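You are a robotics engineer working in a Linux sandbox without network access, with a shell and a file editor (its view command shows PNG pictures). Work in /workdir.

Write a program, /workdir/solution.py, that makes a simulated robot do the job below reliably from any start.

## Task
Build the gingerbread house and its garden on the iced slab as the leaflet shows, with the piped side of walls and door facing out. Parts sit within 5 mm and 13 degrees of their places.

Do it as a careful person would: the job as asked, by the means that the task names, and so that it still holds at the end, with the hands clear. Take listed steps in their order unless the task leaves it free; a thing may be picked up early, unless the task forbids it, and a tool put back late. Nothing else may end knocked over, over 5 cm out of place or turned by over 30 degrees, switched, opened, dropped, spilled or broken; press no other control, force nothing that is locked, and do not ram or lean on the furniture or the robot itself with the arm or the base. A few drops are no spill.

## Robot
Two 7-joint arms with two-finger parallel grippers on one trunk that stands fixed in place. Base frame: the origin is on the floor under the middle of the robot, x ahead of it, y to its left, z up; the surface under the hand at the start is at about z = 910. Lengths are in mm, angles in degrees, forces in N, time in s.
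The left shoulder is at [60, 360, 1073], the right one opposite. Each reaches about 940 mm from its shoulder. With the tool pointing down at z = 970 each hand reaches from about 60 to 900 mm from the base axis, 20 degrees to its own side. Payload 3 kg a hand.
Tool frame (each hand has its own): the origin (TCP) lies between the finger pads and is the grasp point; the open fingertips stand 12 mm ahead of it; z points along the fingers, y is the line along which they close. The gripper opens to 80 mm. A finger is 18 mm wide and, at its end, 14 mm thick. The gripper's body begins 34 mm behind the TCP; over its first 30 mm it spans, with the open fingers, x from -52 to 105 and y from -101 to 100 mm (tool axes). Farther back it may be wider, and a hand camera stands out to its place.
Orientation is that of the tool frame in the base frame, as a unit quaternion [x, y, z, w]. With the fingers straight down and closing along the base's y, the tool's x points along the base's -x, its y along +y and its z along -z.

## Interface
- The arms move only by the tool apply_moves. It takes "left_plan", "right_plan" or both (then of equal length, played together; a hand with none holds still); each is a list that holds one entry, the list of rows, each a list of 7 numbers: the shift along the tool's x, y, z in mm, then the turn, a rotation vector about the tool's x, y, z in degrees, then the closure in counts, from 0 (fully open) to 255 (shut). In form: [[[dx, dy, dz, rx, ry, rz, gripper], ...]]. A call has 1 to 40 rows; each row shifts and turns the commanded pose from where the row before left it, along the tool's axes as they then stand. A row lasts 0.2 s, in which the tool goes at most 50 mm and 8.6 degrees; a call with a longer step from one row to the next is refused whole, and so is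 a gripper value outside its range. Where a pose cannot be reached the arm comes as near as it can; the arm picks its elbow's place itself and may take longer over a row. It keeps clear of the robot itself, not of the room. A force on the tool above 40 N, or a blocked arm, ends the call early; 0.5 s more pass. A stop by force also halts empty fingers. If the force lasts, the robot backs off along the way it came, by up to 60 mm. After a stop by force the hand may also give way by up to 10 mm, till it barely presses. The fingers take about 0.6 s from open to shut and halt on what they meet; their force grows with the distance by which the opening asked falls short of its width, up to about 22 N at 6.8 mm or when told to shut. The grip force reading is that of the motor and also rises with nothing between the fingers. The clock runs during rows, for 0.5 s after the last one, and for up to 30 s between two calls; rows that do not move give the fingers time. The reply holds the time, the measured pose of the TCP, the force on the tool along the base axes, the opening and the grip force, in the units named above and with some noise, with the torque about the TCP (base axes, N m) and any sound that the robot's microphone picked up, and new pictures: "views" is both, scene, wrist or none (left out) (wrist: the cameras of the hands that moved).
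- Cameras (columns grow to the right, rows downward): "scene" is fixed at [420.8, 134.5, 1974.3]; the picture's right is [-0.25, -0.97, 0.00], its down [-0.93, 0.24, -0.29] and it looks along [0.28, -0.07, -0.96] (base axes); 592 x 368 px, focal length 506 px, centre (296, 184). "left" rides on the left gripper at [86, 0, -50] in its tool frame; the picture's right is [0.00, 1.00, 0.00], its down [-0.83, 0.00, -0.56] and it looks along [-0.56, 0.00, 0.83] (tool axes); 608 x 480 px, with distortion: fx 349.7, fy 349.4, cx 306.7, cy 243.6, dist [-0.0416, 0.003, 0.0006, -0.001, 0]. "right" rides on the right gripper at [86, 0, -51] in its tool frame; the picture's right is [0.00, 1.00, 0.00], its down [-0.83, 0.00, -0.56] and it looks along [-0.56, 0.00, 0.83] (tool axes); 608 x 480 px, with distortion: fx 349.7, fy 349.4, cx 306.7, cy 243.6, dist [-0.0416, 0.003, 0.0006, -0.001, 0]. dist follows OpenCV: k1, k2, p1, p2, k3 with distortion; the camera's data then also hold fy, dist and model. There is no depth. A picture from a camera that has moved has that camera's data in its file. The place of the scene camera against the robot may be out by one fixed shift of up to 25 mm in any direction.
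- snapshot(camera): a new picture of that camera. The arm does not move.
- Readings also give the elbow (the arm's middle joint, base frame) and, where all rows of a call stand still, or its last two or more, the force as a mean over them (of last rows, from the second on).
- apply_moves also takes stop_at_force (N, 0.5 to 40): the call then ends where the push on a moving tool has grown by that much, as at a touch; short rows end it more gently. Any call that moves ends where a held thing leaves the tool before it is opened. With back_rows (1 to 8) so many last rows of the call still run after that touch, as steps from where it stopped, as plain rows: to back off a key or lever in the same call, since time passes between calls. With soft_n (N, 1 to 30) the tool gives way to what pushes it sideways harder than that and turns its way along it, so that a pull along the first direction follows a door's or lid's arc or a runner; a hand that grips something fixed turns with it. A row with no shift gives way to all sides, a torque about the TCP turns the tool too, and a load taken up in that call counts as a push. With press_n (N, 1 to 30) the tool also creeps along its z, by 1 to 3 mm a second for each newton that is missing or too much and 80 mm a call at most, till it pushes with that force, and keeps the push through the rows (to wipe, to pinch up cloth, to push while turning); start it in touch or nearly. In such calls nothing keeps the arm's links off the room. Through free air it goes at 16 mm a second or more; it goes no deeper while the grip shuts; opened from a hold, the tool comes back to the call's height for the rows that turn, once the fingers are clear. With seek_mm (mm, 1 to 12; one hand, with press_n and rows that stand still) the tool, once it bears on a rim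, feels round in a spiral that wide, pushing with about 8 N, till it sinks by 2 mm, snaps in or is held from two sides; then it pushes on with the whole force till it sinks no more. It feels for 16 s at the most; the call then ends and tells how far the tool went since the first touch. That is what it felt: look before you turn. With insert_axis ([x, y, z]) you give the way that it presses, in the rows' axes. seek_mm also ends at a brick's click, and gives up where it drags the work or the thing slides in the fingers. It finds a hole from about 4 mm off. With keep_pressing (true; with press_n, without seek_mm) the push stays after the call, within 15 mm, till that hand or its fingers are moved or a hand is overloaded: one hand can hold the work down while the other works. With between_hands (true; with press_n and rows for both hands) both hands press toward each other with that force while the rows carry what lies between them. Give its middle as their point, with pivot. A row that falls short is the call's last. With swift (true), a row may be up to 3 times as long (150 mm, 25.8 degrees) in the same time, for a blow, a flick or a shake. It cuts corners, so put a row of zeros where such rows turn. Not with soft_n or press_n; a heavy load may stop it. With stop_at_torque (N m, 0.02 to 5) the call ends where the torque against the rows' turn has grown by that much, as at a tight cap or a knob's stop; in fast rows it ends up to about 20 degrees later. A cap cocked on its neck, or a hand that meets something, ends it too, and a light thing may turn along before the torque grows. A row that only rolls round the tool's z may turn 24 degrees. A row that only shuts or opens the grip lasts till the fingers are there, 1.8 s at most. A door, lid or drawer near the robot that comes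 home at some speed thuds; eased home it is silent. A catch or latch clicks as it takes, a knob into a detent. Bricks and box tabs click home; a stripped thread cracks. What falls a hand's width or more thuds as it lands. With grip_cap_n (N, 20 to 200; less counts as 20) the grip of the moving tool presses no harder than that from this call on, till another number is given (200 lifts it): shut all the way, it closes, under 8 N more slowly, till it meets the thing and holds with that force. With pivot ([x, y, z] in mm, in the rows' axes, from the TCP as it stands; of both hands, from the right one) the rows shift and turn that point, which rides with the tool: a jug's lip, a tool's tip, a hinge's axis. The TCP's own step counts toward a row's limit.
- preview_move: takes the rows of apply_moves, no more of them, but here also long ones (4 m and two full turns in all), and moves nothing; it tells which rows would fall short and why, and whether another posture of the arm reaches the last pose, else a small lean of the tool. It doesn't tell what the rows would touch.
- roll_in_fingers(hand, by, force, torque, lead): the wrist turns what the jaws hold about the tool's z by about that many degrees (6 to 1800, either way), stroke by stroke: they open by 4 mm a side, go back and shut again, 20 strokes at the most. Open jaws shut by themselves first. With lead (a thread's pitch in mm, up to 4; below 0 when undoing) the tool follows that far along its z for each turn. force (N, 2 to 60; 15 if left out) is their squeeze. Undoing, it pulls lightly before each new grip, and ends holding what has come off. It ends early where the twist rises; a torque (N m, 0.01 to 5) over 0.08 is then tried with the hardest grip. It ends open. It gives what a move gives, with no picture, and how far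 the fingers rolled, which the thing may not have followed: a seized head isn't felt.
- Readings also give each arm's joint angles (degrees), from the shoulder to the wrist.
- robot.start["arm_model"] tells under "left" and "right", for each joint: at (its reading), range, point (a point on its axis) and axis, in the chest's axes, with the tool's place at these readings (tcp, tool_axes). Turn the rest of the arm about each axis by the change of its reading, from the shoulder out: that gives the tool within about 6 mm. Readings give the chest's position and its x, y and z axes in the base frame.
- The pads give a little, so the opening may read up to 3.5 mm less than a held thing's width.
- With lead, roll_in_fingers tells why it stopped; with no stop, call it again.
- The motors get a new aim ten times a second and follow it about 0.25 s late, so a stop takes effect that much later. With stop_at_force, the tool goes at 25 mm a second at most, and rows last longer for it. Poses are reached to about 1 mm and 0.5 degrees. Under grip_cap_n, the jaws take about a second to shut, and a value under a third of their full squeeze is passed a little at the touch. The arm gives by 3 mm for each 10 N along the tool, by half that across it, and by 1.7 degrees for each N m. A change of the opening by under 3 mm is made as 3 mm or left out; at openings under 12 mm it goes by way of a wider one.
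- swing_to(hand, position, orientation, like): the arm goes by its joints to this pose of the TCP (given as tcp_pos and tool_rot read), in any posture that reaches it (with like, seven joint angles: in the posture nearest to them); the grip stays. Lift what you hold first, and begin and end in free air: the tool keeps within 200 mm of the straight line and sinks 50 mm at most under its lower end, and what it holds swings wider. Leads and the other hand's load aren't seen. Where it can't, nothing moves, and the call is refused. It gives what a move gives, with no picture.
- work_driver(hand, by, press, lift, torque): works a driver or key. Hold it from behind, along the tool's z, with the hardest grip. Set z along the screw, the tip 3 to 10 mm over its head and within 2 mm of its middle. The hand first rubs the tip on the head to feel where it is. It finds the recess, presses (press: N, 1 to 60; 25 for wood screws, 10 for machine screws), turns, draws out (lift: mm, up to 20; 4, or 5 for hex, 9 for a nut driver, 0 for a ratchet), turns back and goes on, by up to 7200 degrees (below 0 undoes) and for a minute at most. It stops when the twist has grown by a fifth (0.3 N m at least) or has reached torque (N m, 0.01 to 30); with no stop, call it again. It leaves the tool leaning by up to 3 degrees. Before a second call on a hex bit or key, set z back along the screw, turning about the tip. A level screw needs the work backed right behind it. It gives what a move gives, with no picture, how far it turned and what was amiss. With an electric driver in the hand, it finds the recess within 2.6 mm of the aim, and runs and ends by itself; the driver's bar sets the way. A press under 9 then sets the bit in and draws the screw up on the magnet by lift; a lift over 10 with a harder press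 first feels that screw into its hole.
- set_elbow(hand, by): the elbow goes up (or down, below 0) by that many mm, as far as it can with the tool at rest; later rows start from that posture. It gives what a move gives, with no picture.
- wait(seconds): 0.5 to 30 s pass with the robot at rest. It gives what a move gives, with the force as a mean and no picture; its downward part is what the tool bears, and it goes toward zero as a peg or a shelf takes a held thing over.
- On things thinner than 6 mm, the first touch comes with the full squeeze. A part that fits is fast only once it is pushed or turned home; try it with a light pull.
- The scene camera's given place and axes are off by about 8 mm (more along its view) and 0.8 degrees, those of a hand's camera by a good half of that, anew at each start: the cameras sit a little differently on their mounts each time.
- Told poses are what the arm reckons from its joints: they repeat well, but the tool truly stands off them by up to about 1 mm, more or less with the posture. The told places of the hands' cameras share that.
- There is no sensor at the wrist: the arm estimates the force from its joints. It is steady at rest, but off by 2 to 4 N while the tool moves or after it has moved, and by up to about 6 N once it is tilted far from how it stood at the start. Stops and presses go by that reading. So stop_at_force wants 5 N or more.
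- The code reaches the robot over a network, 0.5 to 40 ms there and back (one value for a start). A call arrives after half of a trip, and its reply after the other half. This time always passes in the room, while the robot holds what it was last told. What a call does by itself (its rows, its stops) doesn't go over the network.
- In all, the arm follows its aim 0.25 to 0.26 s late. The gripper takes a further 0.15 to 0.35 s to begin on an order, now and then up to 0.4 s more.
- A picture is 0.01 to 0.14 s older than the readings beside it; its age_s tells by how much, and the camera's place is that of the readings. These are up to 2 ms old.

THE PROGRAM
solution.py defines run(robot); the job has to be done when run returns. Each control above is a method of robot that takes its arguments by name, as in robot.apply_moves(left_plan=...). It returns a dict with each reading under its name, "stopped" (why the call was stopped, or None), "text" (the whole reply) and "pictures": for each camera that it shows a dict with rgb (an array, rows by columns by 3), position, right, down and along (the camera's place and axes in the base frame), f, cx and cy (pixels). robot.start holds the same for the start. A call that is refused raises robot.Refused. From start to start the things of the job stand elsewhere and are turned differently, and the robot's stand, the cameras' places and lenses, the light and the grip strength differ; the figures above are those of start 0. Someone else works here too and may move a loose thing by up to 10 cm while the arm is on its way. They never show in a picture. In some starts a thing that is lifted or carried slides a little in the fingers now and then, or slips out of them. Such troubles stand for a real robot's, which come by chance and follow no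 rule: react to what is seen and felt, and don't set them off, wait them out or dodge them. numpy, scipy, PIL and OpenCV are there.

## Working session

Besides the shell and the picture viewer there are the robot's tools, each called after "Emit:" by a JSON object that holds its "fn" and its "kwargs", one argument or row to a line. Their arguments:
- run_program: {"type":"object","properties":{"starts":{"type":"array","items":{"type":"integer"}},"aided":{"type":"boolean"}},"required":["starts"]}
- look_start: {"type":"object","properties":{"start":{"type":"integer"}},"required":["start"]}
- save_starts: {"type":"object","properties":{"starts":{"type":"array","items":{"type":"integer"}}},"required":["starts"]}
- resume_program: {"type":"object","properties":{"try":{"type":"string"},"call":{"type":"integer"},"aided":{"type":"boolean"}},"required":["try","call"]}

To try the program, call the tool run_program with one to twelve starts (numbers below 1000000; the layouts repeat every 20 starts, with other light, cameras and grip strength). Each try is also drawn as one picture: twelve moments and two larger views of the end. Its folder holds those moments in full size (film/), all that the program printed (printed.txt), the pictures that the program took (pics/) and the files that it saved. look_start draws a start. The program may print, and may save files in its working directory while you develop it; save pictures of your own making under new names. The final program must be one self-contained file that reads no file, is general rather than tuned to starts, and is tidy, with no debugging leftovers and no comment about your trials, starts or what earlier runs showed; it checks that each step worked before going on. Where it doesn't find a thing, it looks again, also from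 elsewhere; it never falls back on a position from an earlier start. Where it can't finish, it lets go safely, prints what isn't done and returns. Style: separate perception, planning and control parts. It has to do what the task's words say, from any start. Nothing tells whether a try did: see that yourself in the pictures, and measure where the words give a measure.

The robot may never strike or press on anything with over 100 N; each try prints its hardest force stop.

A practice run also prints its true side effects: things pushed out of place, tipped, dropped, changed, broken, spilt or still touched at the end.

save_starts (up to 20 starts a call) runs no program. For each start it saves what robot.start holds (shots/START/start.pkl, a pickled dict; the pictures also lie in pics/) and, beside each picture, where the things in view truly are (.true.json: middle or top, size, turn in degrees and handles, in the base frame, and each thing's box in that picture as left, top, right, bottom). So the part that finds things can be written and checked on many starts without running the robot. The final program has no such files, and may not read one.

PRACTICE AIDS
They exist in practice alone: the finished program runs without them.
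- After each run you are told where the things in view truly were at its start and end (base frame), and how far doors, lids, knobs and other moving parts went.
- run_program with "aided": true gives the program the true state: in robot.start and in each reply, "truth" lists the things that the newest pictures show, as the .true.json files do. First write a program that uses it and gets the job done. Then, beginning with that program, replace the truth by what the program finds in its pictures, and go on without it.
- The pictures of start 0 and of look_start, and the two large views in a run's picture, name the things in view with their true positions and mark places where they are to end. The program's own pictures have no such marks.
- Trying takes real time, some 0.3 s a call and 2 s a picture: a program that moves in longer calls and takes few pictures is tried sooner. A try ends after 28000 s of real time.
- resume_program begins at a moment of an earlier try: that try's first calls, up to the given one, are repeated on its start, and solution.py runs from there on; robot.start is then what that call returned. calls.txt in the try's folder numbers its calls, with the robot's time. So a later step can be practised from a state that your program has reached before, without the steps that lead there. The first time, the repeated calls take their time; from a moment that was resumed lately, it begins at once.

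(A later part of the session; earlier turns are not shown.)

```bash
cd /workdir; cat src/f_finding.py
```

```text
# --------------------------------------------------------------------------------------------
# Perception with the arms: finding things and measuring where they are
# --------------------------------------------------------------------------------------------

LIKELY, SURE = 0.6, 0.75


def yaws(limit, step, around=0.0):
    return [turn(z=around + angle) for angle in np.arange(-limit, limit + 0.1, step)]


def different_looking(turns, kind, tolerance):
    """Those of the orientations in which a sort of part does not look as in an earlier one."""
    kept = np.zeros((0, 4, 4))
    for orientation in turns:
        if (np.abs(orientation @ kind.symmetries - kept[:, None])[..., :3].max((2, 3)) > tolerance).all():
            kept = np.concatenate([kept, [orientation]])
    return kept


@functools.cache
def lying_turns(kind):
    """For each way that a part can lie, its orientations at all headings."""
    step = 7.5 if kind.shape.radius > 50 else 15 if kind.shape.radius > 20 else 30
    return [(rest, different_looking(spins(round(360 / step)) @ rest, kind, 0.05)) for rest in kind.rests]


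def confusions(kind):
    """The moves after which a sort of part looks much the same: turned over, or one band farther along."""
    if kind in (STICKS, WAFERS):
        return [shift(z=-11), shift(z=11)]
    flips = different_looking([turn(), turn(x=180), turn(y=180), turn(z=180)], kind, 0.05)[1:]
    return [about(kind.shape.middle, flip) for flip in flips]


@functools.cache
def pinched(kind, grip):
    """The shape of a sort of part in a grip, which presses it together by about three per cent."""
    line, middle = grip.pose[:3, 1], grip.pose[:3, 3]
    return Shape([(colour, corners - 0.028 * np.outer((corners - middle) @ line, line))
                  for colour, corners in kind.shape.pieces], kind.shape.bevel)


def distinct(candidates):
    """Of scored poses, best first, those that do not lie where a better one does."""
    kept = []
    for score, pose in candidates:
        if all(np.linalg.norm((pose - other)[:2, 3]) > 70 for _, other in kept):
            kept.append((score, pose))
    return kept


def misfit(part, pose):
    """How far a part is from a pose, in mm and degrees, allowing for its symmetries."""
    errors = inverse(pose) @ part.pose @ part.kind.symmetries
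    angles = np.degrees(Rotation.from_matrix(errors[:, :3, :3]).magnitude())
    error, middle = errors[angles.argmin()], part.shape.middle
    angle = angle_between(error[:3, 2], UP) if part.kind.round else angles.min()
    return np.linalg.norm(apply(error, middle) - middle), angle


def seated(part, slab):
    distance, angle = misfit(part, slab.pose @ part.seat)
    return distance < 3.5 and angle < max(9, 250 / part.shape.radius)


def leaning(part, slab):
    """Whether a part's foot is in its slot, as it should be, while its top has tipped to one side."""
    seat = slab.pose @ part.seat
    return stride(shift(*seat[:3, 3]), shift(*part.pose[:3, 3])) < 6 and misfit(part, seat)[1] < 25 and seat[2, 2] > 0.99


def sunk(world, part, pose):
    """How deep a part at a pose would lie in the table, or in a tray apart from its slots."""
    points = apply(pose, part.shape.cloud[::3])
    depths = [TABLE - points[:, 2].min()]
    for tray in filter(lambda tray: tray.known, world.trays):
        inside = apply(inverse(tray.pose), points)
        inside = inside[tray.shape.distance(inside) < 0]
        for shape, place in world.slots(tray):
            inside = inside[shape.distance(apply(inverse(place), inside)) > 2.5]
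        depths.append(-tray.shape.distance(inside).min(initial=0))
    return max(depths)


class Finder:
    """Keeps the world's poses up to date from the hand cameras."""

    TILES = box((480, 700, 920), range(-550, 551, 220), (0,))

    def __init__(self, rig):
        self.rig, self.world = rig, rig.world

    def survey(self):
        """Calibrates both cameras on the slab and finds the trays and all loose parts."""
        rig, world = self.rig, self.world
        first = [rig.shot(arm, rig.robot.start["pictures"][arm.side]) for arm in rig.arms]
        self.find_slab(first)
        world.backdrop.pose = world.slab.pose
        shots = self.calibrate(rig.left, first[0]) + self.calibrate(rig.right, first[1])
        fit([Unknown(world.slab, [3, 3, 0, 0, 0, 1], world.slab.pose)], shots, [world.slab], (2.5, 2), calibrate=True)
        rack_shots = self.find_tray(world.rack, rig.left, apply(world.slab.pose, (-60, 330, 0)))
        self.tell_gables_apart(rack_shots)
        shots += first + rack_shots + self.find_tray(world.board, rig.right, apply(world.slab.pose, (-60, -300, 0)))
        for part in world.parts:
            found = [] if part.known else self.candidates(part, shots, self.TILES, 115)
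            if found and found[0][0] > 0.7:
                part.pose = found[0][1]
        rig.lowest = TABLE + 50

    def find_slab(self, shots):
        """Finds the slab's pattern of slots in the given pictures, or else in new ones."""
        slab, height = self.world.slab, TABLE + SLAB_HEIGHT / 2
        guess = slab.middle if slab.known else np.array([700.0, 0.0, height])
        others = [thing for thing in self.world.scene(slab) if thing.carrier is not slab]
        lookouts = itertools.product(((0, 0, 0), (0, 200, 0), (0, -200, 0), (-150, 0, 0)), self.rig.idle_arms())
        for step, arm in [(None, None), *lookouts]:
            if arm:
                shots = [self.rig.look_at(arm, guess + step, 380, 0, 65)]
            centre = np.r_[guess[:2], height]
            slab.pose = sweep(SLAB, "dark", Clues(shots, others), centre, yaws(40, 2), 240, cell=2.5)[0][1]
            if fit([Unknown(slab, [20, 20, 0, 0, 0, 5], slab.pose)], shots, self.world.scene(), (10, 6, 4, 3)) > 0.4:
                return
        raise Setback("the slab is not to be seen")

    def follow(self, tray, shots):
        """Updates a tray's pose from pictures that should show it, or else finds it anew. Returns how far it has moved."""
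        before = tray.pose
        if fit([Unknown(tray, [3, 3, 0, 0, 0, 1.5], before)], shots, self.world.scene(), (6, 3, 2)) < 0.6:
            tray.pose = before
            if tray is self.world.slab:
                self.find_slab(shots)
            else:
                self.refind(tray, self.rig.nearer_arm(tray.middle))
        return stride(before, tray.pose)

    def calibrate(self, arm, first):
        """Learns how a camera sits on its hand from views all round the slab, and its white from the icing."""
        slab = self.world.slab
        for _ in range(3):
            middle = apply(slab.pose, (-42, 0, 0))
            shots = [self.rig.look_at(arm, middle, 290, *side) for side in ((-90, 62), (0, 38), (0, 80), (90, 62))]
            unknown = Unknown(slab, [10, 10, 0, 0, 0, 3], slab.pose)
            fit([unknown], [first, *shots], [slab], (12, 8, 4, 2.5, 2), calibrate=True)
            if all(match.matched >= 0.6 * match.expected for match in unknown.matches):
                break
            first, arm.camera.mount.value = shots[-1], np.zeros(6)
            self.find_slab([first])
        else:
            raise Setback(f"the {arm.side} camera's pictures of the slab do not agree")
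        icing = apply(slab.pose, box(range(-160, 80, 10), range(-125, 130, 10), (0,)))
        white = np.median(np.vstack([sample(shot.rgb, pixels[None, shot.shows(pixels)])[0]
                                     for shot in shots for pixels in [shot.project(icing)]]), 0)
        arm.camera.gains = np.float32(white.mean() / white)
        return shots

    def find_tray(self, tray, arm, guess):
        """Finds the rack or the board with the parts that it holds. Returns the pictures."""
        world = self.world
        parts = world.load(tray) if tray.known else [p for p in world.parts if p.tray is tray and p.home is not None]
        places = [part.local if tray.known else part.home for part in parts]
        pieces = [(colour, apply(place, corners)) for part, place in zip(parts, places) for colour, corners in part.shape.pieces]
        laden = Thing(tray.name, Shape(tray.shape.pieces + pieces), ("wood", "brown", "green"))
        others = [thing for thing in world.scene(tray) if thing.carrier is not tray]
        centre, shots = np.r_[guess[:2], TABLE + resting_height(tray.shape, turn())], []
        for azimuth in (0, -50, 50, 0):
            shots.append(self.rig.look_at(arm, centre, 330, azimuth, 70))
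            laden.pose = sweep(tray.shape, "wood", Clues(shots[-1:], others), centre, yaws(36, 3), 180, cell=3, rim=15)[0][1]
            centre = apply(laden.pose, tray.shape.middle)
            shots.append(self.rig.look_at(arm, centre, 300, azimuth + 40 * np.sign(arm.shoulder[1]), 55))
            if fit([Unknown(laden, [10, 10, 0, 0, 0, 4])], shots[-2:], others, (14, 8, 4, 3)) > 0.4:
                tray.pose = laden.pose
                for part, place in zip(parts, places):
                    part.carrier, part.local = tray, place
                return shots
        raise Setback(f"the {tray.name} is not to be seen")

    def refind(self, tray, arm):
        """Updates the pose of the slab, the rack or the board."""
        if tray is self.world.slab:
            self.follow(tray, [self.rig.look_at(arm, tray.middle, 300, 0, 65)])
        else:
            self.find_tray(tray, arm, tray.middle)

    def tell_gables_apart(self, shots):
        plain, starred = self.world.parts[:2]
        piping = [np.mean([sample(shot.cue("piping"), shot.project(apply(gable.pose, STAR))[None]) for shot in shots[-2:]])
                  for gable in (plain, starred)]
        if piping[0] > piping[1] + 0.15:
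            plain.local, starred.local = starred.local, plain.local

    def candidates(self, part, shots, centres, radius):
        """Scored poses of a part, lying in any way near the centres, best first."""
        clues, found = Clues(shots, self.world.scene(part)), []
        for centre, (rest, turns) in itertools.product(centres, lying_turns(part.kind)):
            middle = np.r_[centre[:2], TABLE + resting_height(part.shape, rest) + 10]
            found += sweep(part.shape, part.colours[0], clues, middle, turns, radius, (-10, -4, 2, 8))[:3]
        return sorted(found, key=lambda result: -result[0])

    def tumbled(self, part, shots, centre):
        """The likeliest poses of a part near a centre, where it may lean on something in any way."""
        clues, colour, found = Clues(shots, self.world.scene(part)), part.colours[0], []
        turns = different_looking(ANY_TURNS, part.kind, 0.15)
        coarse = sweep(part.shape, colour, clues, centre, turns, 45, range(-20, 41, 10), cell=2.5)
        for pose in itertools.islice((pose for _, pose in coarse if sunk(self.world, part, pose) < 9), 15):
            nearby = [turn(*step) @ pose for step in box(*[(-8, 0, 8)] * 3)]
            found.append(sweep(part.shape, colour, clues, apply(pose, part.shape.middle), nearby, 9, range(-8, 9, 4))[0])
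        return [pose for _, pose in sorted(found, key=lambda result: -result[0])[:8]]

    def tried(self, part, shots, guess):
        """Fits a part from a guessed pose. It counts for less where it would lie in something solid."""
        part.pose = guess
        unknown = Unknown(part, [6, 6, 4, 4, 4, 8])
        fit([unknown], shots, self.world.scene(), (10, 6, 3, 2))
        unknown.expected *= 1 + max(sunk(self.world, part, part.pose) - 2.5, 0) / 4
        return unknown

    def recognise(self, part, shots, guesses):
        """Fits guessed poses, and those that look much like the best. Returns the support of the one it takes."""
        best = max((self.tried(part, shots, guess) for guess in guesses), key=lambda unknown: unknown.merit)
        for _ in range(3):
            rival = max((self.tried(part, shots, best.pose @ move) for move in confusions(part.kind)),
                        key=lambda unknown: unknown.merit)
            if rival.merit < best.merit + 5:
                break
            best = rival
        part.pose = best.pose
        return best.support

    def close_ups(self, part, sides):
        point, arm = part.middle, self.rig.nearer_arm(part.middle)
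        return [self.rig.look_at(arm, point, 190, *side) for side in sides]

    def glance(self, part):
        """Returns two close pictures of a part, if they show it about where it is thought to be."""
        thought, point, shots = part.pose, part.middle, self.close_ups(part, ((-40, 55), (40, 55)))
        support = self.recognise(part, shots, [thought])
        if (support > SURE and np.linalg.norm(part.middle - point) < 6) or (support > LIKELY and stride(thought, part.pose) < 12):
            return shots
        part.pose = thought
        return None

    def inspect(self, part):
        """Returns three close pictures of a part, if they show it lying in any way near where it is thought to be."""
        thought, point, shots = part.pose, part.middle, self.close_ups(part, ((-40, 55), (40, 55), (0, 85)))
        lying = self.candidates(part, shots, [point], 50)
        tipped = thought @ spins(8) @ turn(y=12) @ inverse(spins(8))
        support = self.recognise(part, shots, [thought, *tipped, *[pose for _, pose in lying[:7]]])
        if support <= SURE and lying[0][0] > 0.5:
            guesses = self.tumbled(part, shots, apply(lying[0][1], part.shape.middle))
            support = self.recognise(part, shots, [part.pose, *guesses])
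        if support > LIKELY and part.middle[2] > TABLE:
            if np.linalg.norm(part.middle - point) > 15:
                part.put_on(None)
            return shots
        part.pose = thought
        return None

    def locate(self, part):
        """Finds out exactly where a part is, searching if need be. Returns the pictures that show it."""
        shots = part.carrier and self.glance(part)
        if part.carrier and not shots:
            self.refind(part.carrier, self.rig.nearer_arm(part.carrier.middle))
        return shots or (part.known and self.inspect(part)) or self.search(part)

    def search(self, part):
        """Looks over the table for a part, beginning where it was last."""
        start = (part if part.known else part.tray).middle
        spots = [np.r_[start[:2], TABLE + 15], *sorted(box((560, 800), (-420, -140, 140, 420), (TABLE + 15,)),
                                                     key=lambda spot: np.linalg.norm(spot - start))]
        for spot in spots:
            part.forget()
            arm = self.rig.nearer_arm(spot)
            shots = [self.rig.look_at(arm, spot, 320, *side) for side in ((-45, 60), (0, 80), (45, 60))]
            for score, pose in distinct(self.candidates(part, shots, spot + box((-90, 90), (-90, 90), (0,)), 95))[:2]:
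                part.pose = pose
                found = score > 0.5 and np.linalg.norm(part.middle - arm.shoulder) < 920 and self.inspect(part)
                if found:
                    return found
        part.forget()
        raise Setback("it is nowhere to be seen")

    def confirm(self, part, shots, shot):
        """Refines a part's pose with one more picture, which must still show it there."""
        unknown = Unknown(part, [3, 3, 3, 3, 3, 5])
        fit([unknown], [*shots, shot], self.world.scene(), (5, 3, 2))
        latest = [match for match in unknown.matches if match.shot is shot]
        if sum(match.matched for match in latest) < 0.4 * sum(match.expected for match in latest):
            raise Setback("it is no longer where it was")

    def measure(self, part, grip, holder, watcher, doubt):
        """Measures a held part against the slab, with the holder's camera and the other one.

        The pads leave it free only to slide and turn between them, by about doubt mm and degrees;
        a larger slide is believed only if it explains much more. Returns whether the part was seen.
        """
        shots, slab, scene = [self.rig.shot(watcher), self.rig.shot(holder)], self.world.slab, self.world.scene()
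        before = twist(untwist(part.local @ grip.pose) * [1, 0, 1, 0, 1, 0]) @ inverse(grip.pose)
        slides = [twist([x, 0, z, 0, angle, 0]) @ before for x, z, angle in box((0, -8, 8), (0, 8), (0, -15, 15))]
        slab_before, part.shape, best = slab.pose, pinched(part.kind, grip), None
        for guess in [before, *slides, inverse(grip.pose)]:
            part.local, slab.pose = guess, slab_before
            if best:
                doubt = 3.0
                fit([Unknown(part, [8, 0, 8, 0, 15, 0], holder.pose)], shots[:1], scene, (12, 8, 4))
            held = Unknown(part, [doubt, 0.5, doubt, 0.6, 1.5 * doubt, 0.6], holder.pose)
            ground = Unknown(slab, [1, 1, 0, 0, 0, 0.3], slab.pose)
            support = fit([held, ground], shots, scene, (8, 4, 2.5, 2))
            possible = apply(inverse(slab.pose) @ part.pose, part.shape.corners)[:, 2].min() > -SLOT_DEPTH - 3
            if not best or (possible and support > LIKELY and held.matched > 1.15 * best[0].matched + 8):
                best = held, ground
            if best[0].support > SURE or best[0].expected - best[0].matched < 15:
                break
        (held, ground), part.shape = best, part.kind.shape
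        part.local, slab.pose = before, slab_before
        if ground.refuted:
            raise Setback("the slab is no longer where it was")
        if not held.refuted:
            part.pose, slab.pose = held.pose, ground.pose
        return not held.refuted

    def in_place(self, part, shots):
        """Whether pictures agree that a part, which is thought to sit in its place on the slab, does so."""
        slab = self.world.slab
        part.carrier, part.local = None, slab.pose @ part.seat
        unknown = Unknown(part, [2, 2, 2, 4, 4, 4])
        fit([unknown, Unknown(slab, [1, 1, 0, 0, 0, 0.3], slab.pose)], shots, self.world.scene(), (6, 4, 2.5, 2))
        part.put_on(slab)
        if unknown.refuted:
            part.local = part.seat
        return not unknown.refuted and seated(part, slab)
```

```bash
cd /workdir; cat src/g_job.py
```

```text
# --------------------------------------------------------------------------------------------
# Control: taking, carrying and setting in parts, and sliding the slab and the rack
# --------------------------------------------------------------------------------------------


def persist(what, attempts, step, *arguments):
    """Does a step, again after each setback. Returns whether it worked in the end."""
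    for _ in range(attempts):
        try:
            step(*arguments)
            return True
        except Setback as setback:
            print(f"Setback ({what}): {setback}.")
    return False


class Carry:
    """One part on its way as a plan's holds have it: in one hand, or passed on to the other."""

    def __init__(self, finder, part, plan):
        self.finder, self.rig, self.world, self.part = finder, finder.rig, finder.world, part
        self.source, *self.handover, self.target = plan
        self.arm, self.grip = self.source.arm, self.source.grip

    @property
    def in_hand(self):
        """The part's pose in the tool frame. A gumdrop's slight tilt is left out, as it drops onto its foot anyway."""
        planned, local = inverse(self.grip.pose), self.part.local
        slight = self.part.kind in GUMDROP_KINDS.values() and angle_between(planned[:3, 2], local[:3, 2]) < 12
        return placed_at(local[:3, 3], planned) if slight else local

    def measure(self, doubt=0.4):
        return self.finder.measure(self.part, self.grip, self.arm, self.rig.other(self.arm), doubt)

    def find_in_hand(self):
        if not self.measure(3.0):
            raise Setback("it is not seen in the fingers")

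    def still_held(self):
        """Whether the part is still in the fingers; if it has slipped out, it is taken to lie below them."""
        part = self.part
        if part.carrier is self.arm.hand and not self.arm.holds(self.grip.width):
            part.put_on(None)
            part.pose = shift(z=TABLE + 25 - part.middle[2]) @ part.pose
        return part.carrier is self.arm.hand

    def close_on(self, hold):
        """Comes in along the fingers to a hold and closes them on the part."""
        part, arm = self.part, hold.arm
        arm.set_opening(hold.gap)
        arm.follow([hold.tool @ shift(z=-35)], 12)
        if arm.feel_way(hold.tool, 5) > 3:
            arm.back_off()
            raise Setback("the fingers met something on their way to it")
        if not arm.grasp(hold.grip.width, part.kind.squeeze):
            part.failed_widths.append(hold.grip.width)
            self.let_go(hold)
            raise Setback("the fingers find no hold on it")
        self.arm, self.grip = arm, hold.grip
        part.carrier, part.local = arm.hand, inverse(hold.grip.pose)

    def pick(self, shots):
        """Takes the part, which the pictures show, and lifts it clear."""
        part, arm, hold = self.part, self.arm, self.source
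        on_part = inverse(part.pose) @ hold.part
        self.rig.make_way(arm, hold.tool)
        self.finder.confirm(part, shots, self.rig.look_from(arm, hold.tool @ shift(z=-STANDOFF)))
        hold.part = part.pose @ on_part
        self.close_on(hold)
        arm.follow([shift(z=HOVER) @ hold.tool], 5)
        if not arm.holds(hold.grip.width):
            arm.feel_way(hold.tool, 4)
            self.let_go(hold)
            raise Setback("it does not stay in the fingers")
        if self.handover:
            self.pass_on(*self.handover)

    def pass_on(self, give, take):
        """Hands the part over to the other hand; both arms then draw apart."""
        rig, part = self.rig, self.part
        rig.withdraw(take.arm)
        rig.travel(give.arm, give.tool)
        rig.travel(take.arm, take.tool @ shift(z=-2 * STANDOFF))
        take.arm.set_opening(take.gap)
        self.find_in_hand()
        take.arm.follow([part.pose @ take.grip.pose @ shift(z=-STANDOFF)], 12)
        self.measure()
        take.part = part.pose
        self.close_on(take)
        self.let_go(give)
        give.arm.back_off()
        rig.withdraw(give.arm)
        rig.withdraw(take.arm)

    def let_go(self, hold):
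        """Opens the fingers, at first only so far that the part can come to rest between them, and draws them back."""
        for gap in (min(hold.grip.width + 5, hold.gap), hold.gap):
            hold.arm.set_opening(gap)
        if self.part.carrier is hold.arm.hand:
            self.part.put_on(None)
        hold.arm.back_off()

    def set_down(self, hold):
        """Lowers the part to a pose, or till it meets something, and lets go."""
        tool = hold.part @ inverse(self.in_hand)
        self.rig.travel(self.arm, shift(z=HOVER) @ tool)
        self.arm.feel_way(tool, 4)
        self.let_go(hold)

    def put_back(self):
        """Sets the part down where it came from, or on a free spot if it has changed hands."""
        if self.still_held():
            self.arm.rise(30)
            spots = (parking_for(self.rig.arms, self.world, self.part, rest) for rest in self.part.kind.rests[::-1])
            holds = filter(None, (spot.best_hold(self.arm, self.grip, 100) for spot in spots))
            self.set_down(self.source if self.arm is self.source.arm else next(holds, self.target))


class Insertion(Carry):
    """A carry to a part's seat, guided by the holder's camera and the other hand's."""

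    def __init__(self, finder, part, plan):
        super().__init__(finder, part, plan)
        self.watcher = self.rig.other(self.target.arm)
        self.goal = inverse(self.world.slab.pose) @ self.target.part

    def tool_for(self, offset):
        """The tool's pose that holds the part at an offset from its goal on the slab."""
        return self.world.slab.pose @ shift(*offset) @ self.goal @ inverse(self.in_hand)

    def watching_pose(self, hover):
        """Where the other camera best sees the part go in, clear of the holder's way to a point over the seat."""
        rig, part = self.rig, self.part
        tools = [self.tool_for(stage) for stage in part.stages]
        sights = [(Thing(part.name, part.shape, part.colours, tool @ part.local),
                   [*self.world.scene(part), Thing("hand", self.arm.hand.shape, pose=tool)],
                   (tool @ CAMERA_IN_TOOL)[:3, 3]) for tool in tools]
        path = np.concatenate([rig.path_to(self.arm, self.tool_for(hover))[::-3], tools])
        views = rig.viewpoints(self.watcher, sights[-1][0].middle, (230, 280, 340), path)
        return views.best_for(sights, self.watcher.pose)

    def approach(self):
        """Posts the other camera, checks the slab with it, and takes the part over its seat."""
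        rig, hover = self.rig, self.part.stages[0] + HOVER * UP
        for _ in range(3):
            try:
                post = self.watching_pose(hover)
            except Setback:
                rig.withdraw(self.arm)
                post = self.watching_pose(hover)
            if self.finder.follow(self.world.slab, [rig.look_from(self.watcher, post)]) < 10:
                rig.travel(self.arm, self.tool_for(hover))
                rig.travel(self.watcher, post)
                return
        raise Setback("the slab does not stay in one place")

    def line_up(self, offset):
        """Brings the part exactly to an offset from its goal, as both cameras see it."""
        around = Surroundings(self.world, self.part, self.part.pose[None])
        for tolerance in (2.5, 5, 8, 12):
            if around.room(self.tool_for((0, 0, 0)), self.target.gap) < -1:
                raise Setback("it has slid so far in the fingers that the hand has no room")
            tool = self.tool_for(offset)
            self.arm.settle(tool, self.part.local[:3, 3])
            self.measure()
            if stride(tool, self.tool_for(offset)) < tolerance:
                self.arm.settle(self.tool_for(offset), self.part.local[:3, 3])
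                return
        raise Setback("it does not hold still in the fingers")

    def lower(self):
        """Takes the part over its seat and down into it, till it bears lightly on it."""
        part, arm = self.part, self.arm
        if not self.still_held():
            return
        self.approach()
        self.find_in_hand()
        for stage, onward in itertools.pairwise([*part.stages, -UP]):
            self.line_up(stage)
            if arm.feel_way(self.tool_for(onward)) > 4:
                break
        self.measure()
        distance, angle = misfit(part, self.world.slab.pose @ self.goal)
        if distance > 3 or np.radians(angle) * part.shape.radius > 6:
            arm.follow([shift(z=HOVER) @ arm.pose], 5)
            raise Setback(f"it stopped {distance:.0f} mm and {angle:.0f} degrees from its place")

    def set_in(self):
        part = self.part
        lowered = persist(f"lowering the {part.name}", 2, self.lower)
        if not self.still_held():
            raise Setback("it slipped out of the fingers")
        if not lowered:
            raise Setback("it does not go in as it is held")
        self.let_go(self.target)
        if not self.finder.in_place(part, [self.rig.shot(self.watcher), self.rig.look_from(self.arm, self.arm.pose)]):
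            raise Setback("it is not seen in its place after it was let go")


class Slider:
    """Slides the slab or the rack over the table with the left hand, and keeps count of how far.

    The fingertips bear on a handle point of the tray. Work on it has to be within a reach of the shoulder.
    """

    def __init__(self, finder, tray, handle, reach):
        self.finder, self.rig, self.world, self.tray = finder, finder.rig, finder.world, tray
        self.handle, self.reach = handle, reach
        self.arm, self.moved = self.rig.left, np.zeros(3)

    def relocate(self, move):
        """Finds the tray again after it was meant to slide by a move."""
        tray, before = self.tray, self.tray.middle
        tray.pose = shift(*move) @ tray.pose
        self.finder.refind(tray, self.arm)
        self.moved += tray.middle - before

    def draw_near(self, pose):
        """Draws the tray till work at a pose on it is near enough. Returns whether that was needed."""
        tray, arm = self.tray, self.arm
        for attempt in range(4):
            others = [thing for thing in self.world.scene(tray) if thing.carrier is not tray]
            move = plan_draw(tray, arm.shoulder, (pose[0, 3], 0, 0), self.reach, others)
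            tool = tray.pose @ shift(*self.handle) @ DOWN @ shift(z=-FINGERTIP)
            if np.linalg.norm(move) < 15 or Surroundings(self.world, tray, tray.pose[None]).room(tool, 80) < 2:
                return attempt > 0
            self.rig.make_way(arm, shift(*move) @ tool)
            if self.finder.follow(tray, [self.rig.look_from(arm, shift(z=HOVER) @ tool)]) < 8:
                self.rig.travel(arm, shift(z=HOVER) @ tool)
                arm.follow([shift(z=6) @ tool], 6)
                arm.press(shift(z=-4) @ tool)
                arm.play(paced([arm.pose, shift(*move + 6 * unit(move)) @ arm.pose], 6))
                arm.rise(30)
                self.relocate(move)
        return True

    def push_back(self):
        """Pushes the slab by its front edge to near where it stood."""
        slab, arm = self.tray, self.arm
        for _ in range(3):
            ahead = slab.pose[:3, 0]
            move = -(self.moved @ ahead + 8) * ahead
            if np.linalg.norm(self.moved) < 42 or move @ ahead < 8:
                return
            tool = slab.pose @ shift(-166.5, 0, -7) @ turn(y=160) @ shift(9, 0, -FINGERTIP)
            self.rig.look_from(arm, shift(*-15 * ahead) @ tool)
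            arm.feel_way(shift(*move - UP) @ tool, 2.5, 25)
            arm.play(paced([arm.pose, shift(*-20 * ahead) @ arm.pose], 3))
            self.relocate(move)
        raise Setback("it does not slide")


# --------------------------------------------------------------------------------------------
# The job
# --------------------------------------------------------------------------------------------


class Builder:
    """Carries out the leaflet's steps in their order, and tries again where one does not work."""

    def __init__(self, robot):
        self.world = world = World()
        self.rig = Rig(robot, world)
        self.finder = Finder(self.rig)
        self.slab = Slider(self.finder, world.slab, (-128, 0, 0), 765)
        self.rack = Slider(self.finder, world.rack, (-215, -135, 8), 780)
        self.mishap = False

    def steps(self):
        """The slab goes back to its place before the fences and sticks are set, as these tip easily."""
        parts = self.world.parts
        loose = [part for part in parts if part.home is None]
        settings = [(f"set in the {part.name}", self.add, part) for part in parts]
        return [("look round", self.finder.survey),
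                *[(f"find the {part.name}", self.finder.locate, part) for part in loose],
                *[(f"ready the {part.name}", self.ready, part) for part in loose],
                *settings[:-4], ("push the slab back", self.slab.push_back), ("check the house", self.review, parts[:-4]),
                *settings[-4:], ("check all parts", self.review, parts)]

    def build(self):
        steps = self.steps()
        while steps and persist(steps[0][0], 6, *steps[0][1:]):
            steps.pop(0)
        clearing_up = [("push the slab back", self.slab.push_back),
                       *[(f"take the {arm.side} hand away", self.rig.withdraw, arm) for arm in self.rig.arms]]
        steps += [step for step in clearing_up if not persist(step[0], 3, *step[1:])]
        print("Not done: " + "; ".join(step[0] for step in steps) + "." if steps else "The house and its garden stand.")

    @contextlib.contextmanager
    def holding(self, carry, shots):
        """Picks a part up, and puts it back if it is still in the hand afterwards."""
        try:
            carry.pick(shots)
            yield
        finally:
            persist(f"put the {carry.part.name} back", 3, carry.put_back)

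    def plan(self, part, target):
        """The holds that take a part to a target: with one hand if that is possible, else with both."""
        source, spot = source_of(self.world, part), apply(self.world.slab.pose, (-200, 0, 100))
        arms, grips = self.rig.arms, all_grips(part, part.pose)
        plan = plan_transfer(arms, part.kind.grips, source, target, 12) or plan_transfer(arms, grips, source, target)
        return plan if plan or part.kind.brittle else plan_handover(arms, grips, source, target, spot, self.rig.heights(22))

    def rearrange(self, part, shots, beside_slab=False):
        """Makes a part easier to take: sets it down on a free spot, or else shoves it into the open."""
        parkings = (parking_for(self.rig.arms, self.world, part, rest, beside_slab)
                    for rest in part.kind.rests if resting_height(part.shape, rest) < 26)
        plan = next(filter(None, (self.plan(part, parking) for parking in parkings)), None)
        if plan:
            carry = Carry(self.finder, part, plan)
            with self.holding(carry, shots):
                carry.set_down(carry.target)
        else:
            self.shove(part, shots)

    def shove(self, part, shots):
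        """Slides a part along with the shut fingertips, and then looks whether a tray has gone along."""
        plan = plan_shove(self.rig.arms, self.world, part)
        if not plan:
            raise Setback("no hand can take it as it lies")
        arm, tool, move, depth = plan
        touched = [tray for tray in self.world.trays if clearance(part, part.pose, [tray]) < 10]
        self.rig.make_way(arm, shift(*move) @ tool)
        self.finder.confirm(part, shots, self.rig.look_from(arm, shift(z=STANDOFF) @ tool))
        arm.set_opening(0)
        arm.follow([shift(z=20) @ tool], 10)
        if arm.feel_way(shift(z=-depth) @ tool) < depth + 2.5:
            part.put_on(None)
            part.pose = shift(*move) @ part.pose
            arm.feel_way(shift(*move) @ arm.pose, 5, 12)
            arm.feel_way(shift(*-PUSH_PLAY * unit(move) * (not depth)) @ arm.pose)
        arm.rise(STANDOFF)
        for tray in touched:
            self.finder.refind(tray, arm)

    def nudge(self, part):
        """Pushes a part that leans in its slot upright with the shut fingertips."""
        plan = plan_nudge(self.rig.arms, self.world, part)
        if not plan:
            raise Setback("it leans, and no hand can get at it")
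        arm, tool, move = plan
        self.rig.make_way(arm, tool)
        self.rig.travel(arm, shift(z=STANDOFF) @ tool)
        arm.set_opening(0)
        if arm.feel_way(tool, 5) < 3:
            arm.feel_way(shift(*move) @ tool, 1)
            arm.feel_way(tool, 2)
            part.local = part.seat
        arm.rise(STANDOFF)

    def ready(self, part):
        """Sees to it that a loose part is out of the slab's way and, if it is a gumdrop, on its foot."""
        for _ in range(3):
            upright = part.known and (part.kind is WAFERS or part.pose[2, 2] > 0.9)
            if upright and not in_slabs_way(self.world, apply(part.pose, part.shape.corners)):
                return
            self.rearrange(part, self.finder.locate(part), beside_slab=True)
            self.finder.locate(part)
        raise Setback("it does not come to rest as wanted")

    def add(self, part):
        """Sets in the next part. After a mishap with it, those that stood already are checked first."""
        earlier = self.world.parts[:self.world.parts.index(part)]
        if self.mishap and earlier:
            self.finder.locate(part)
            self.review(earlier)
        self.mishap = True
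        self.install(part)
        self.mishap = False

    def install(self, part):
        """Brings a part to its seat from wherever it is, in several goes if it lies awkwardly."""
        slab = self.world.slab
        for _ in range(5):
            shots = self.finder.locate(part)
            if seated(part, slab):
                part.put_on(slab)
                return
            drawn = [self.slab.draw_near(part.seat), part.carrier is self.world.rack and self.rack.draw_near(part.local)]
            if any(drawn):
                shots = self.finder.locate(part)
            plan = self.plan(part, seat_of(self.world, part))
            if plan:
                insertion = Insertion(self.finder, part, plan)
                with self.holding(insertion, shots):
                    insertion.set_in()
                return
            if leaning(part, slab):
                self.nudge(part)
            else:
                self.rearrange(part, shots)
        raise Setback("no hand can take it to its place")

    def review(self, parts):
        """Looks at the work from all round, and sets in again those of some parts that are out of place."""
        slab = self.world.slab
        shots = [self.rig.look_at(arm, slab.middle + 20 * UP, 280, *side)
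                 for arm in self.rig.arms for side in ((-50, 50), (0, 45), (50, 50))]
        self.finder.follow(slab, shots)
        for part in [part for part in parts if not (part.known and seated(part, slab) and self.finder.in_place(part, shots))]:
            self.install(part)


def run(robot):
    Builder(robot).build()
```

```bash
cd /workdir; cat w/t45.py; cat w/sub.py; cat w/dbg.py; cat w/rdrop.py; cat w/sum.sh; ls runs; df -h . | tail -1; diff <(sed -n '/^def colour_cue/,/^def sample/p' src_ctx13/c_vision.py) <(sed -n '/^def colour_cue/,/^def sample/p' src/c_vision.py)
```

```text
"support of all logged fits with the present source, against the logged ones"
from ds import *
import re,collections
R=collections.defaultdict(list)
for run in sys.argv[2:]:
    r=Run(run);seen=set()
    for l in open(f'/workdir/runs/{run}/log.txt'):
        m=re.search(r' fit \[([\d, ]+)\] ([a-z ]+) ([\d/+]+) ',l)
        if not m or not re.search(sys.argv[1],m.group(2)): continue
        ns=tuple(int(x) for x in m.group(1).split(','))
        if ns in seen or len(ns)>6 or not all(n in r.d for n in ns): continue
        seen.add(ns);a,b=np.sum([[int(x) for x in k.split('/')] for k in m.group(3).split('+')],0)
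        if b<30 or a<.5*b: continue
        w=r.world(ns[-1]);p=[q for q in w.parts if q.name==m.group(2)][0]
        if not p.known: continue
        u=Unknown(p,[2,2,2,3,3,3]);fit([u],[r.shot(n) for n in ns],w.scene(),(5,3,2));R[p.name.split()[-1]].append(u.support)
for k,v in R.items(): print(k,len(v),np.percentile(v,[0,2,10,50]),f'{np.mean(v):.3f}')
def sub(f,a,b):
    f='/workdir/src/'+f;s=open(f).read(); assert s.count(a)==1,(f,a,s.count(a)); open(f,'w').write(s.replace(a,b))
def between(f,a,b,new):
    f='/workdir/src/'+f;s=open(f).read(); assert s.count(a)==1,(f,a,s.count(a)); i=s.index(a);j=s.index(b,i+1) if b else len(s); open(f,'w').write(s[:i]+new+s[j:])


# ---- debugging aids
import pickle as _pk, time as _time, traceback as _tb
np.set_printoptions(precision=2, suppress=True, linewidth=200)
_N = dict(call=0, shot=0, truth={}, part=None)
_F = open('log.txt', 'w')
def _log(*a): _F.write(' '.join([f"[{_N['call']} {_time.process_time():.0f}s]", *map(str, a)]) + '\n'); _F.flush()
_print = print
_P = []
class _Stop(Exception): pass
LIMIT, RESUME, DROPS, UNTIL, SKIP, TRIES, FROM = 9, None, {}, None, (), 4, None
def print(*a):
    _log('PRINT', *a); _P.append(a[0])
    if len(_P) > LIMIT: raise _Stop()
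class _Spy:
    def __init__(s, r): s.r = r; s.start = r.start; s.Refused = r.Refused; s.last = r.start
    def __getattr__(s, n):
        def f(**k):
            _N['call'] += 1
            rep = getattr(s.r, n)(**k)
            if rep.get('truth'): _N['truth'] = rep['truth']
            if n != 'snapshot':
                s.last = rep
                t = [l[:260] for l in rep.get('text', '').split('\n') if l and not l.startswith(('left_', 'right_', 'chest', 't:', 'left joints allow', 'right joints allow', 'stops so far', 'truth'))]
                if t: _log('   TEXT', t)
            return rep
        return f
_rig_init = Rig.__init__
def _ri(s, robot, world): _rig_init(s, _Spy(robot), world); _N['rig'] = s
Rig.__init__ = _ri
_shot = Rig.shot
def _sh(s, arm, picture=None):
    picture = picture or s.robot.snapshot(camera=arm.side)["pictures"][arm.side]
    shot = _shot(s, arm, picture); _N['shot'] += 1; shot.n = _N['shot']
    w = s.world
    _pk.dump(dict(jpg=cv2.imencode('.jpg', np.asarray(picture['rgb']), [cv2.IMWRITE_JPEG_QUALITY, 97, cv2.IMWRITE_JPEG_SAMPLING_FACTOR, cv2.IMWRITE_JPEG_SAMPLING_FACTOR_444])[1],
        picture={k: v for k, v in picture.items() if k != 'rgb'}, side=arm.side, call=_N['call'], truth=_N['truth'],
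        hands=[(a.gap, a.pose) for a in s.arms], mounts=[(a.camera.mount.value, a.camera.gains) for a in s.arms],
        world={t.name: (t.pose, t.carrier.name if t.carrier else None) for t in w.scene() + [w.backdrop] if t.known}), open(f's{shot.n:03d}.pkl', 'wb'))
    return shot
Rig.shot = _sh
_fit = fit
def fit(unknowns, shots, scene, *a, **k):
    r = _fit(unknowns, shots, scene, *a, **k)
    if not _N.get('quiet'): _log('  fit', [getattr(s, 'n', 0) for s in shots], *[f'{u.thing.name} ' + '+'.join(f'{sum(m.matched for m in u.matches if m.shot is s)}/{sum(m.expected for m in u.matches if m.shot is s)}' for s in shots) + f' d{u.offset.value}' for u in unknowns])
    else: _N['quiet'].append(f'{unknowns[0].matched}/{unknowns[0].expected}')
    return r
def _true(part):
    T = _N['truth']; T = T.get('things', []) if isinstance(T, dict) else T
    T = [t for t in T if 'centre' in t and part.name.split()[-1] in t['name']]
    if not T or not part.known: return ''
    t = min(T, key=lambda t: np.linalg.norm(t['centre'] - part.middle))
    return f"belief-truth {part.middle - t['centre']} size {t.get('size')}"
def _wrap(cls, name, after=None, before=None):
    f = getattr(cls, name)
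    def g(s, *a, **k):
        if before: before(s, *a, **k)
        r = f(s, *a, **k)
        if after: after(s, r, *a, **k)
        return r
    setattr(cls, name, g)
def _q(s, r, part, shots, guesses):
    q = _N.pop('quiet'); _log('  recognise', [x.n for x in shots], part.name, f'{r:.2f}', *q[1:], part.middle, 'x', part.pose[:3, 0], 'z', part.pose[:3, 2], _true(part))
_wrap(Finder, 'recognise', _q, lambda s, *a: _N.__setitem__('quiet', ['']))
_wrap(Carry, 'measure', lambda s, r, *a: _log('  measured', untwist(inverse(s.world.slab.pose @ s.goal) @ s.part.pose) if hasattr(s, 'goal') else '', 'in hand', untwist(s.part.local @ s.grip.pose), _true(s.part)))
_wrap(Finder, 'in_place', lambda s, r, part, shots: _log('  IN PLACE', part.name, r, np.array(misfit(part, s.world.slab.pose @ part.seat)), apply(part.local, part.shape.middle) - apply(part.seat, part.shape.middle), _true(part)))
_wrap(Arm, 'feel_way', lambda s, r, *a, **k: _log('  feel', s.side, f'short {r:.1f}', s.force))
_wrap(Arm, 'play', lambda s, r, poses, **k: _M.write(f"{_N['call']} {s.side} {len(poses)} {untwist(inverse(poses[-1]) @ s.pose) if poses else None} {s.pose[:3, 3]} {s.force} {s.gap} {s.rig.robot.last[s.side + '_finger_force']} {s.joints.round().astype(int)} {str(r)[:30] if r else ''}\n"))
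_M = open('moves.txt', 'w', buffering=1)
_wrap(Arm, 'press', lambda s, r, *a, **k: _log('  press', s.side, s.force, s.pose[:3, 3]))
_wrap(Arm, 'set_opening', lambda s, r, gap: gap != 80 and _log('  opening', s.side, gap, s.gap, s.rig.robot.last[s.side + '_finger_force']))
_wrap(Builder, 'plan', lambda s, t, part, target: _log('  plan', part.name, *([f'| {h.arm.side} g{h.grip.cost:.1f} c{h.cost:.1f} gap{h.gap} at{h.grip.pose[:3, 3]} z{h.tool[:3, 2]}' for h in t] if t else ['NONE'])))
_wrap(Arm, 'holds', lambda s, r, *a: (not r or s.grip_force < 5) and _log('  holds', s.side, r, a, s.gap, s.grip_force))
_wrap(Slider, 'relocate', lambda s, r, move: _log('  slid', s.tray.name, move, s.moved, heading(s.tray.pose[:3, 0])))
_persist = persist
def _things(w): return [w.slab, w.rack, w.board, w.backdrop, *w.parts]
def _save(what):
    b = _N['builder']; _N['step'] = _N.get('step', 0) + 1
    _pk.dump(dict(what=what, call=_N['call'], shot=_N['shot'], world={t.name: (t.local, t.carrier.name if t.carrier else None) for t in _things(b.world)},
        arms=[(a.camera.mount.value, a.camera.gains, a.closure) for a in b.rig.arms], moved=b.slab.moved, mishap=b.mishap,
        start={k: b.rig.robot.start[k] for k in ('arm_model', 'chest position')}), open(f"st{_N['call']:04d}.pkl", 'wb'))
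def persist(what, attempts, step, *a):
    if attempts < 6: return _persist(what, attempts, step, *a)
    if UNTIL and UNTIL in what: raise _Stop()
    if any(k in what for k in SKIP): return True
    def logged(*a): _log('=====', what); _save(what); step(*a)
    if not _persist(what, TRIES, logged, *a): print('FAILED', what); _N['builder'].mishap = False; _BAD.append(what)
    return True
_BAD = []
_review = Builder.review
Builder.review = lambda s, parts: _review(s, [p for p in parts if not any(p.name in w for w in _BAD) and not any(k in p.name for k in SKIP)])
_plan_shove = plan_shove
def plan_shove(arms, world, part):
    r = _plan_shove(arms, world, part); _log('  SHOVE', part.name, *((r[0].side, r[1][:3, 3], r[1][:3, 2], r[2], r[3]) if r else ['NONE'])); return r
_binit, _steps = Builder.__init__, Builder.steps
def _bi(s, robot):
    _N['builder'] = s
    if not RESUME: return _binit(s, robot)
    d = _N['resumed'] = _pk.load(open('/workdir/runs/' + RESUME, 'rb'))
    for k, v in d['start'].items(): robot.start.setdefault(k, v)
    _binit(s, robot); _N['call'], _N['shot'] = d['call'], d['shot']; names = {t.name: t for t in _things(s.world)}
    for n, (p, c) in d['world'].items(): names[n].local, names[n].carrier = p, names.get(c)
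    for a, (m, g, c) in zip(s.rig.arms, d['arms']): a.camera.mount.value, a.camera.gains, a.closure = m, g, c
    s.slab.moved, s.mishap, s.rig.lowest = d['moved'], d['mishap'], TABLE + 50
def _st(s):
    steps = _steps(s)
    return steps[[x[0] for x in steps].index(FROM or _N['resumed']['what']):] if RESUME else steps
Builder.__init__, Builder.steps = _bi, _st
_travel = Rig.travel
def _tr(s, arm, target):
    load = s.world.load(arm.hand)
    if load and load[0].name in DROPS:
        path = s.path_to(arm, target); far = np.r_[0, np.cumsum([stride(a, b) for a, b in itertools.pairwise(path)])]
        s.make_way(arm, path); arm.follow(path[:max(3, np.searchsorted(far, min(DROPS.pop(load[0].name), far[-1])))], 24)
        _log('  DROP at', load[0].middle); arm.set_opening(80)
        raise Setback('forced drop')
    _travel(s, arm, target)
Rig.travel = _tr
_run = run
def run(robot):
    try: _run(robot)
    except _Stop: pass
    except Exception: _log(_tb.format_exc()); _print(_tb.format_exc()[-600:])
    _print(len(_P), 'prints;', *[p for p in _P if p.startswith('FAILED')], _P[-1:])
    _log('END', _N['rig'].robot.last.get('t'))
LIMIT,TRIES=40,3
_run2=run
def run(robot):
    rng=np.random.default_rng(int(abs(np.sum(robot.start['left_joint angles'])+np.sum(robot.start['right_tcp_pos']))*10)+int(np.asarray(robot.start['pictures']['left']['rgb']).sum()))
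    names=[p.name for p in World().parts]
    DROPS.update({names[rng.choice(k)]:int(rng.uniform(50,260)) for k in ([4,5,5],[6,7],[8],[9,10,10],[11,12,13],[14,15],[16,17])})
    _log('DROPS',DROPS)
    _run2(robot)
#!/bin/bash
# sum.sh run : steps with trouble
grep -E "PRINT|IN PLACE.*False|END|DROP|slid|heard|Trace|Error" /workdir/runs/$1/log.txt | sed 's/ size .*//; s/  */ /g' | cut -c1-${W:-200}
002_start5
003_start0
005_start19
006_start19
007_start10
008_start42
008_start43
008_start47
008_start48
008_start49
008_start51
008_start53
008_start54
009_start0
010_start60
010_start61
010_start62
010_start66
010_start73
010_start75
011_start60
011_start61
012_start60
012_start61
013_start61
014_start60
014_start61
014_start66
015_start60
015_start85
015_start87
016_start101
016_start106
017_start107
017_start111
018_start107
019_start102
019_start113
020_start102
021_start102
022_start102
023_start122
023_start131
023_start139
024_start121
024_start123
024_start126
024_start128
025_start128
026_start128
027_start123
027_start129
027_start134
027_start135
027_start136
028_start140
028_start143
028_start144
028_start149
028_start155
029_start140
030_start140
031_start140
032_start140
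033_start140
034_start144
035_start130
035_start132
035_start137
035_start138
035_start145
036_start150
036_start151
036_start152
036_start153
/dev/vda        252G   11G   71G  14% /
9,13c9,12
<         rust, not_red = warmth - 0.4 * yellowness, ramp(warmth - yellowness, 1.0, 0.6)
<         if colour == "cocoa":
<             return ramp(rust + 0.3 * ramp(grey, 100, 0), 0.2, 0.45) * not_red
<         brown = ramp(rust, 0.18, 0.38) * not_red
<         return brown if colour == "brown" else 1 - np.maximum(brown, ramp(grey, 55, 30))
---
>         not_red = ramp(warmth - yellowness, 1.0, 0.6)
>         brown = ramp(warmth - 0.4 * yellowness, 0.18, 0.38) * not_red
>         cocoa = ramp(warmth - 0.5 * yellowness + 0.6 * ramp(grey, 130, 0), 0.32, 0.52) * not_red
>         return {"brown": brown, "cocoa": cocoa, "piping": 1 - np.max([brown, cocoa, ramp(grey, 55, 30)], 0)}[colour]
```

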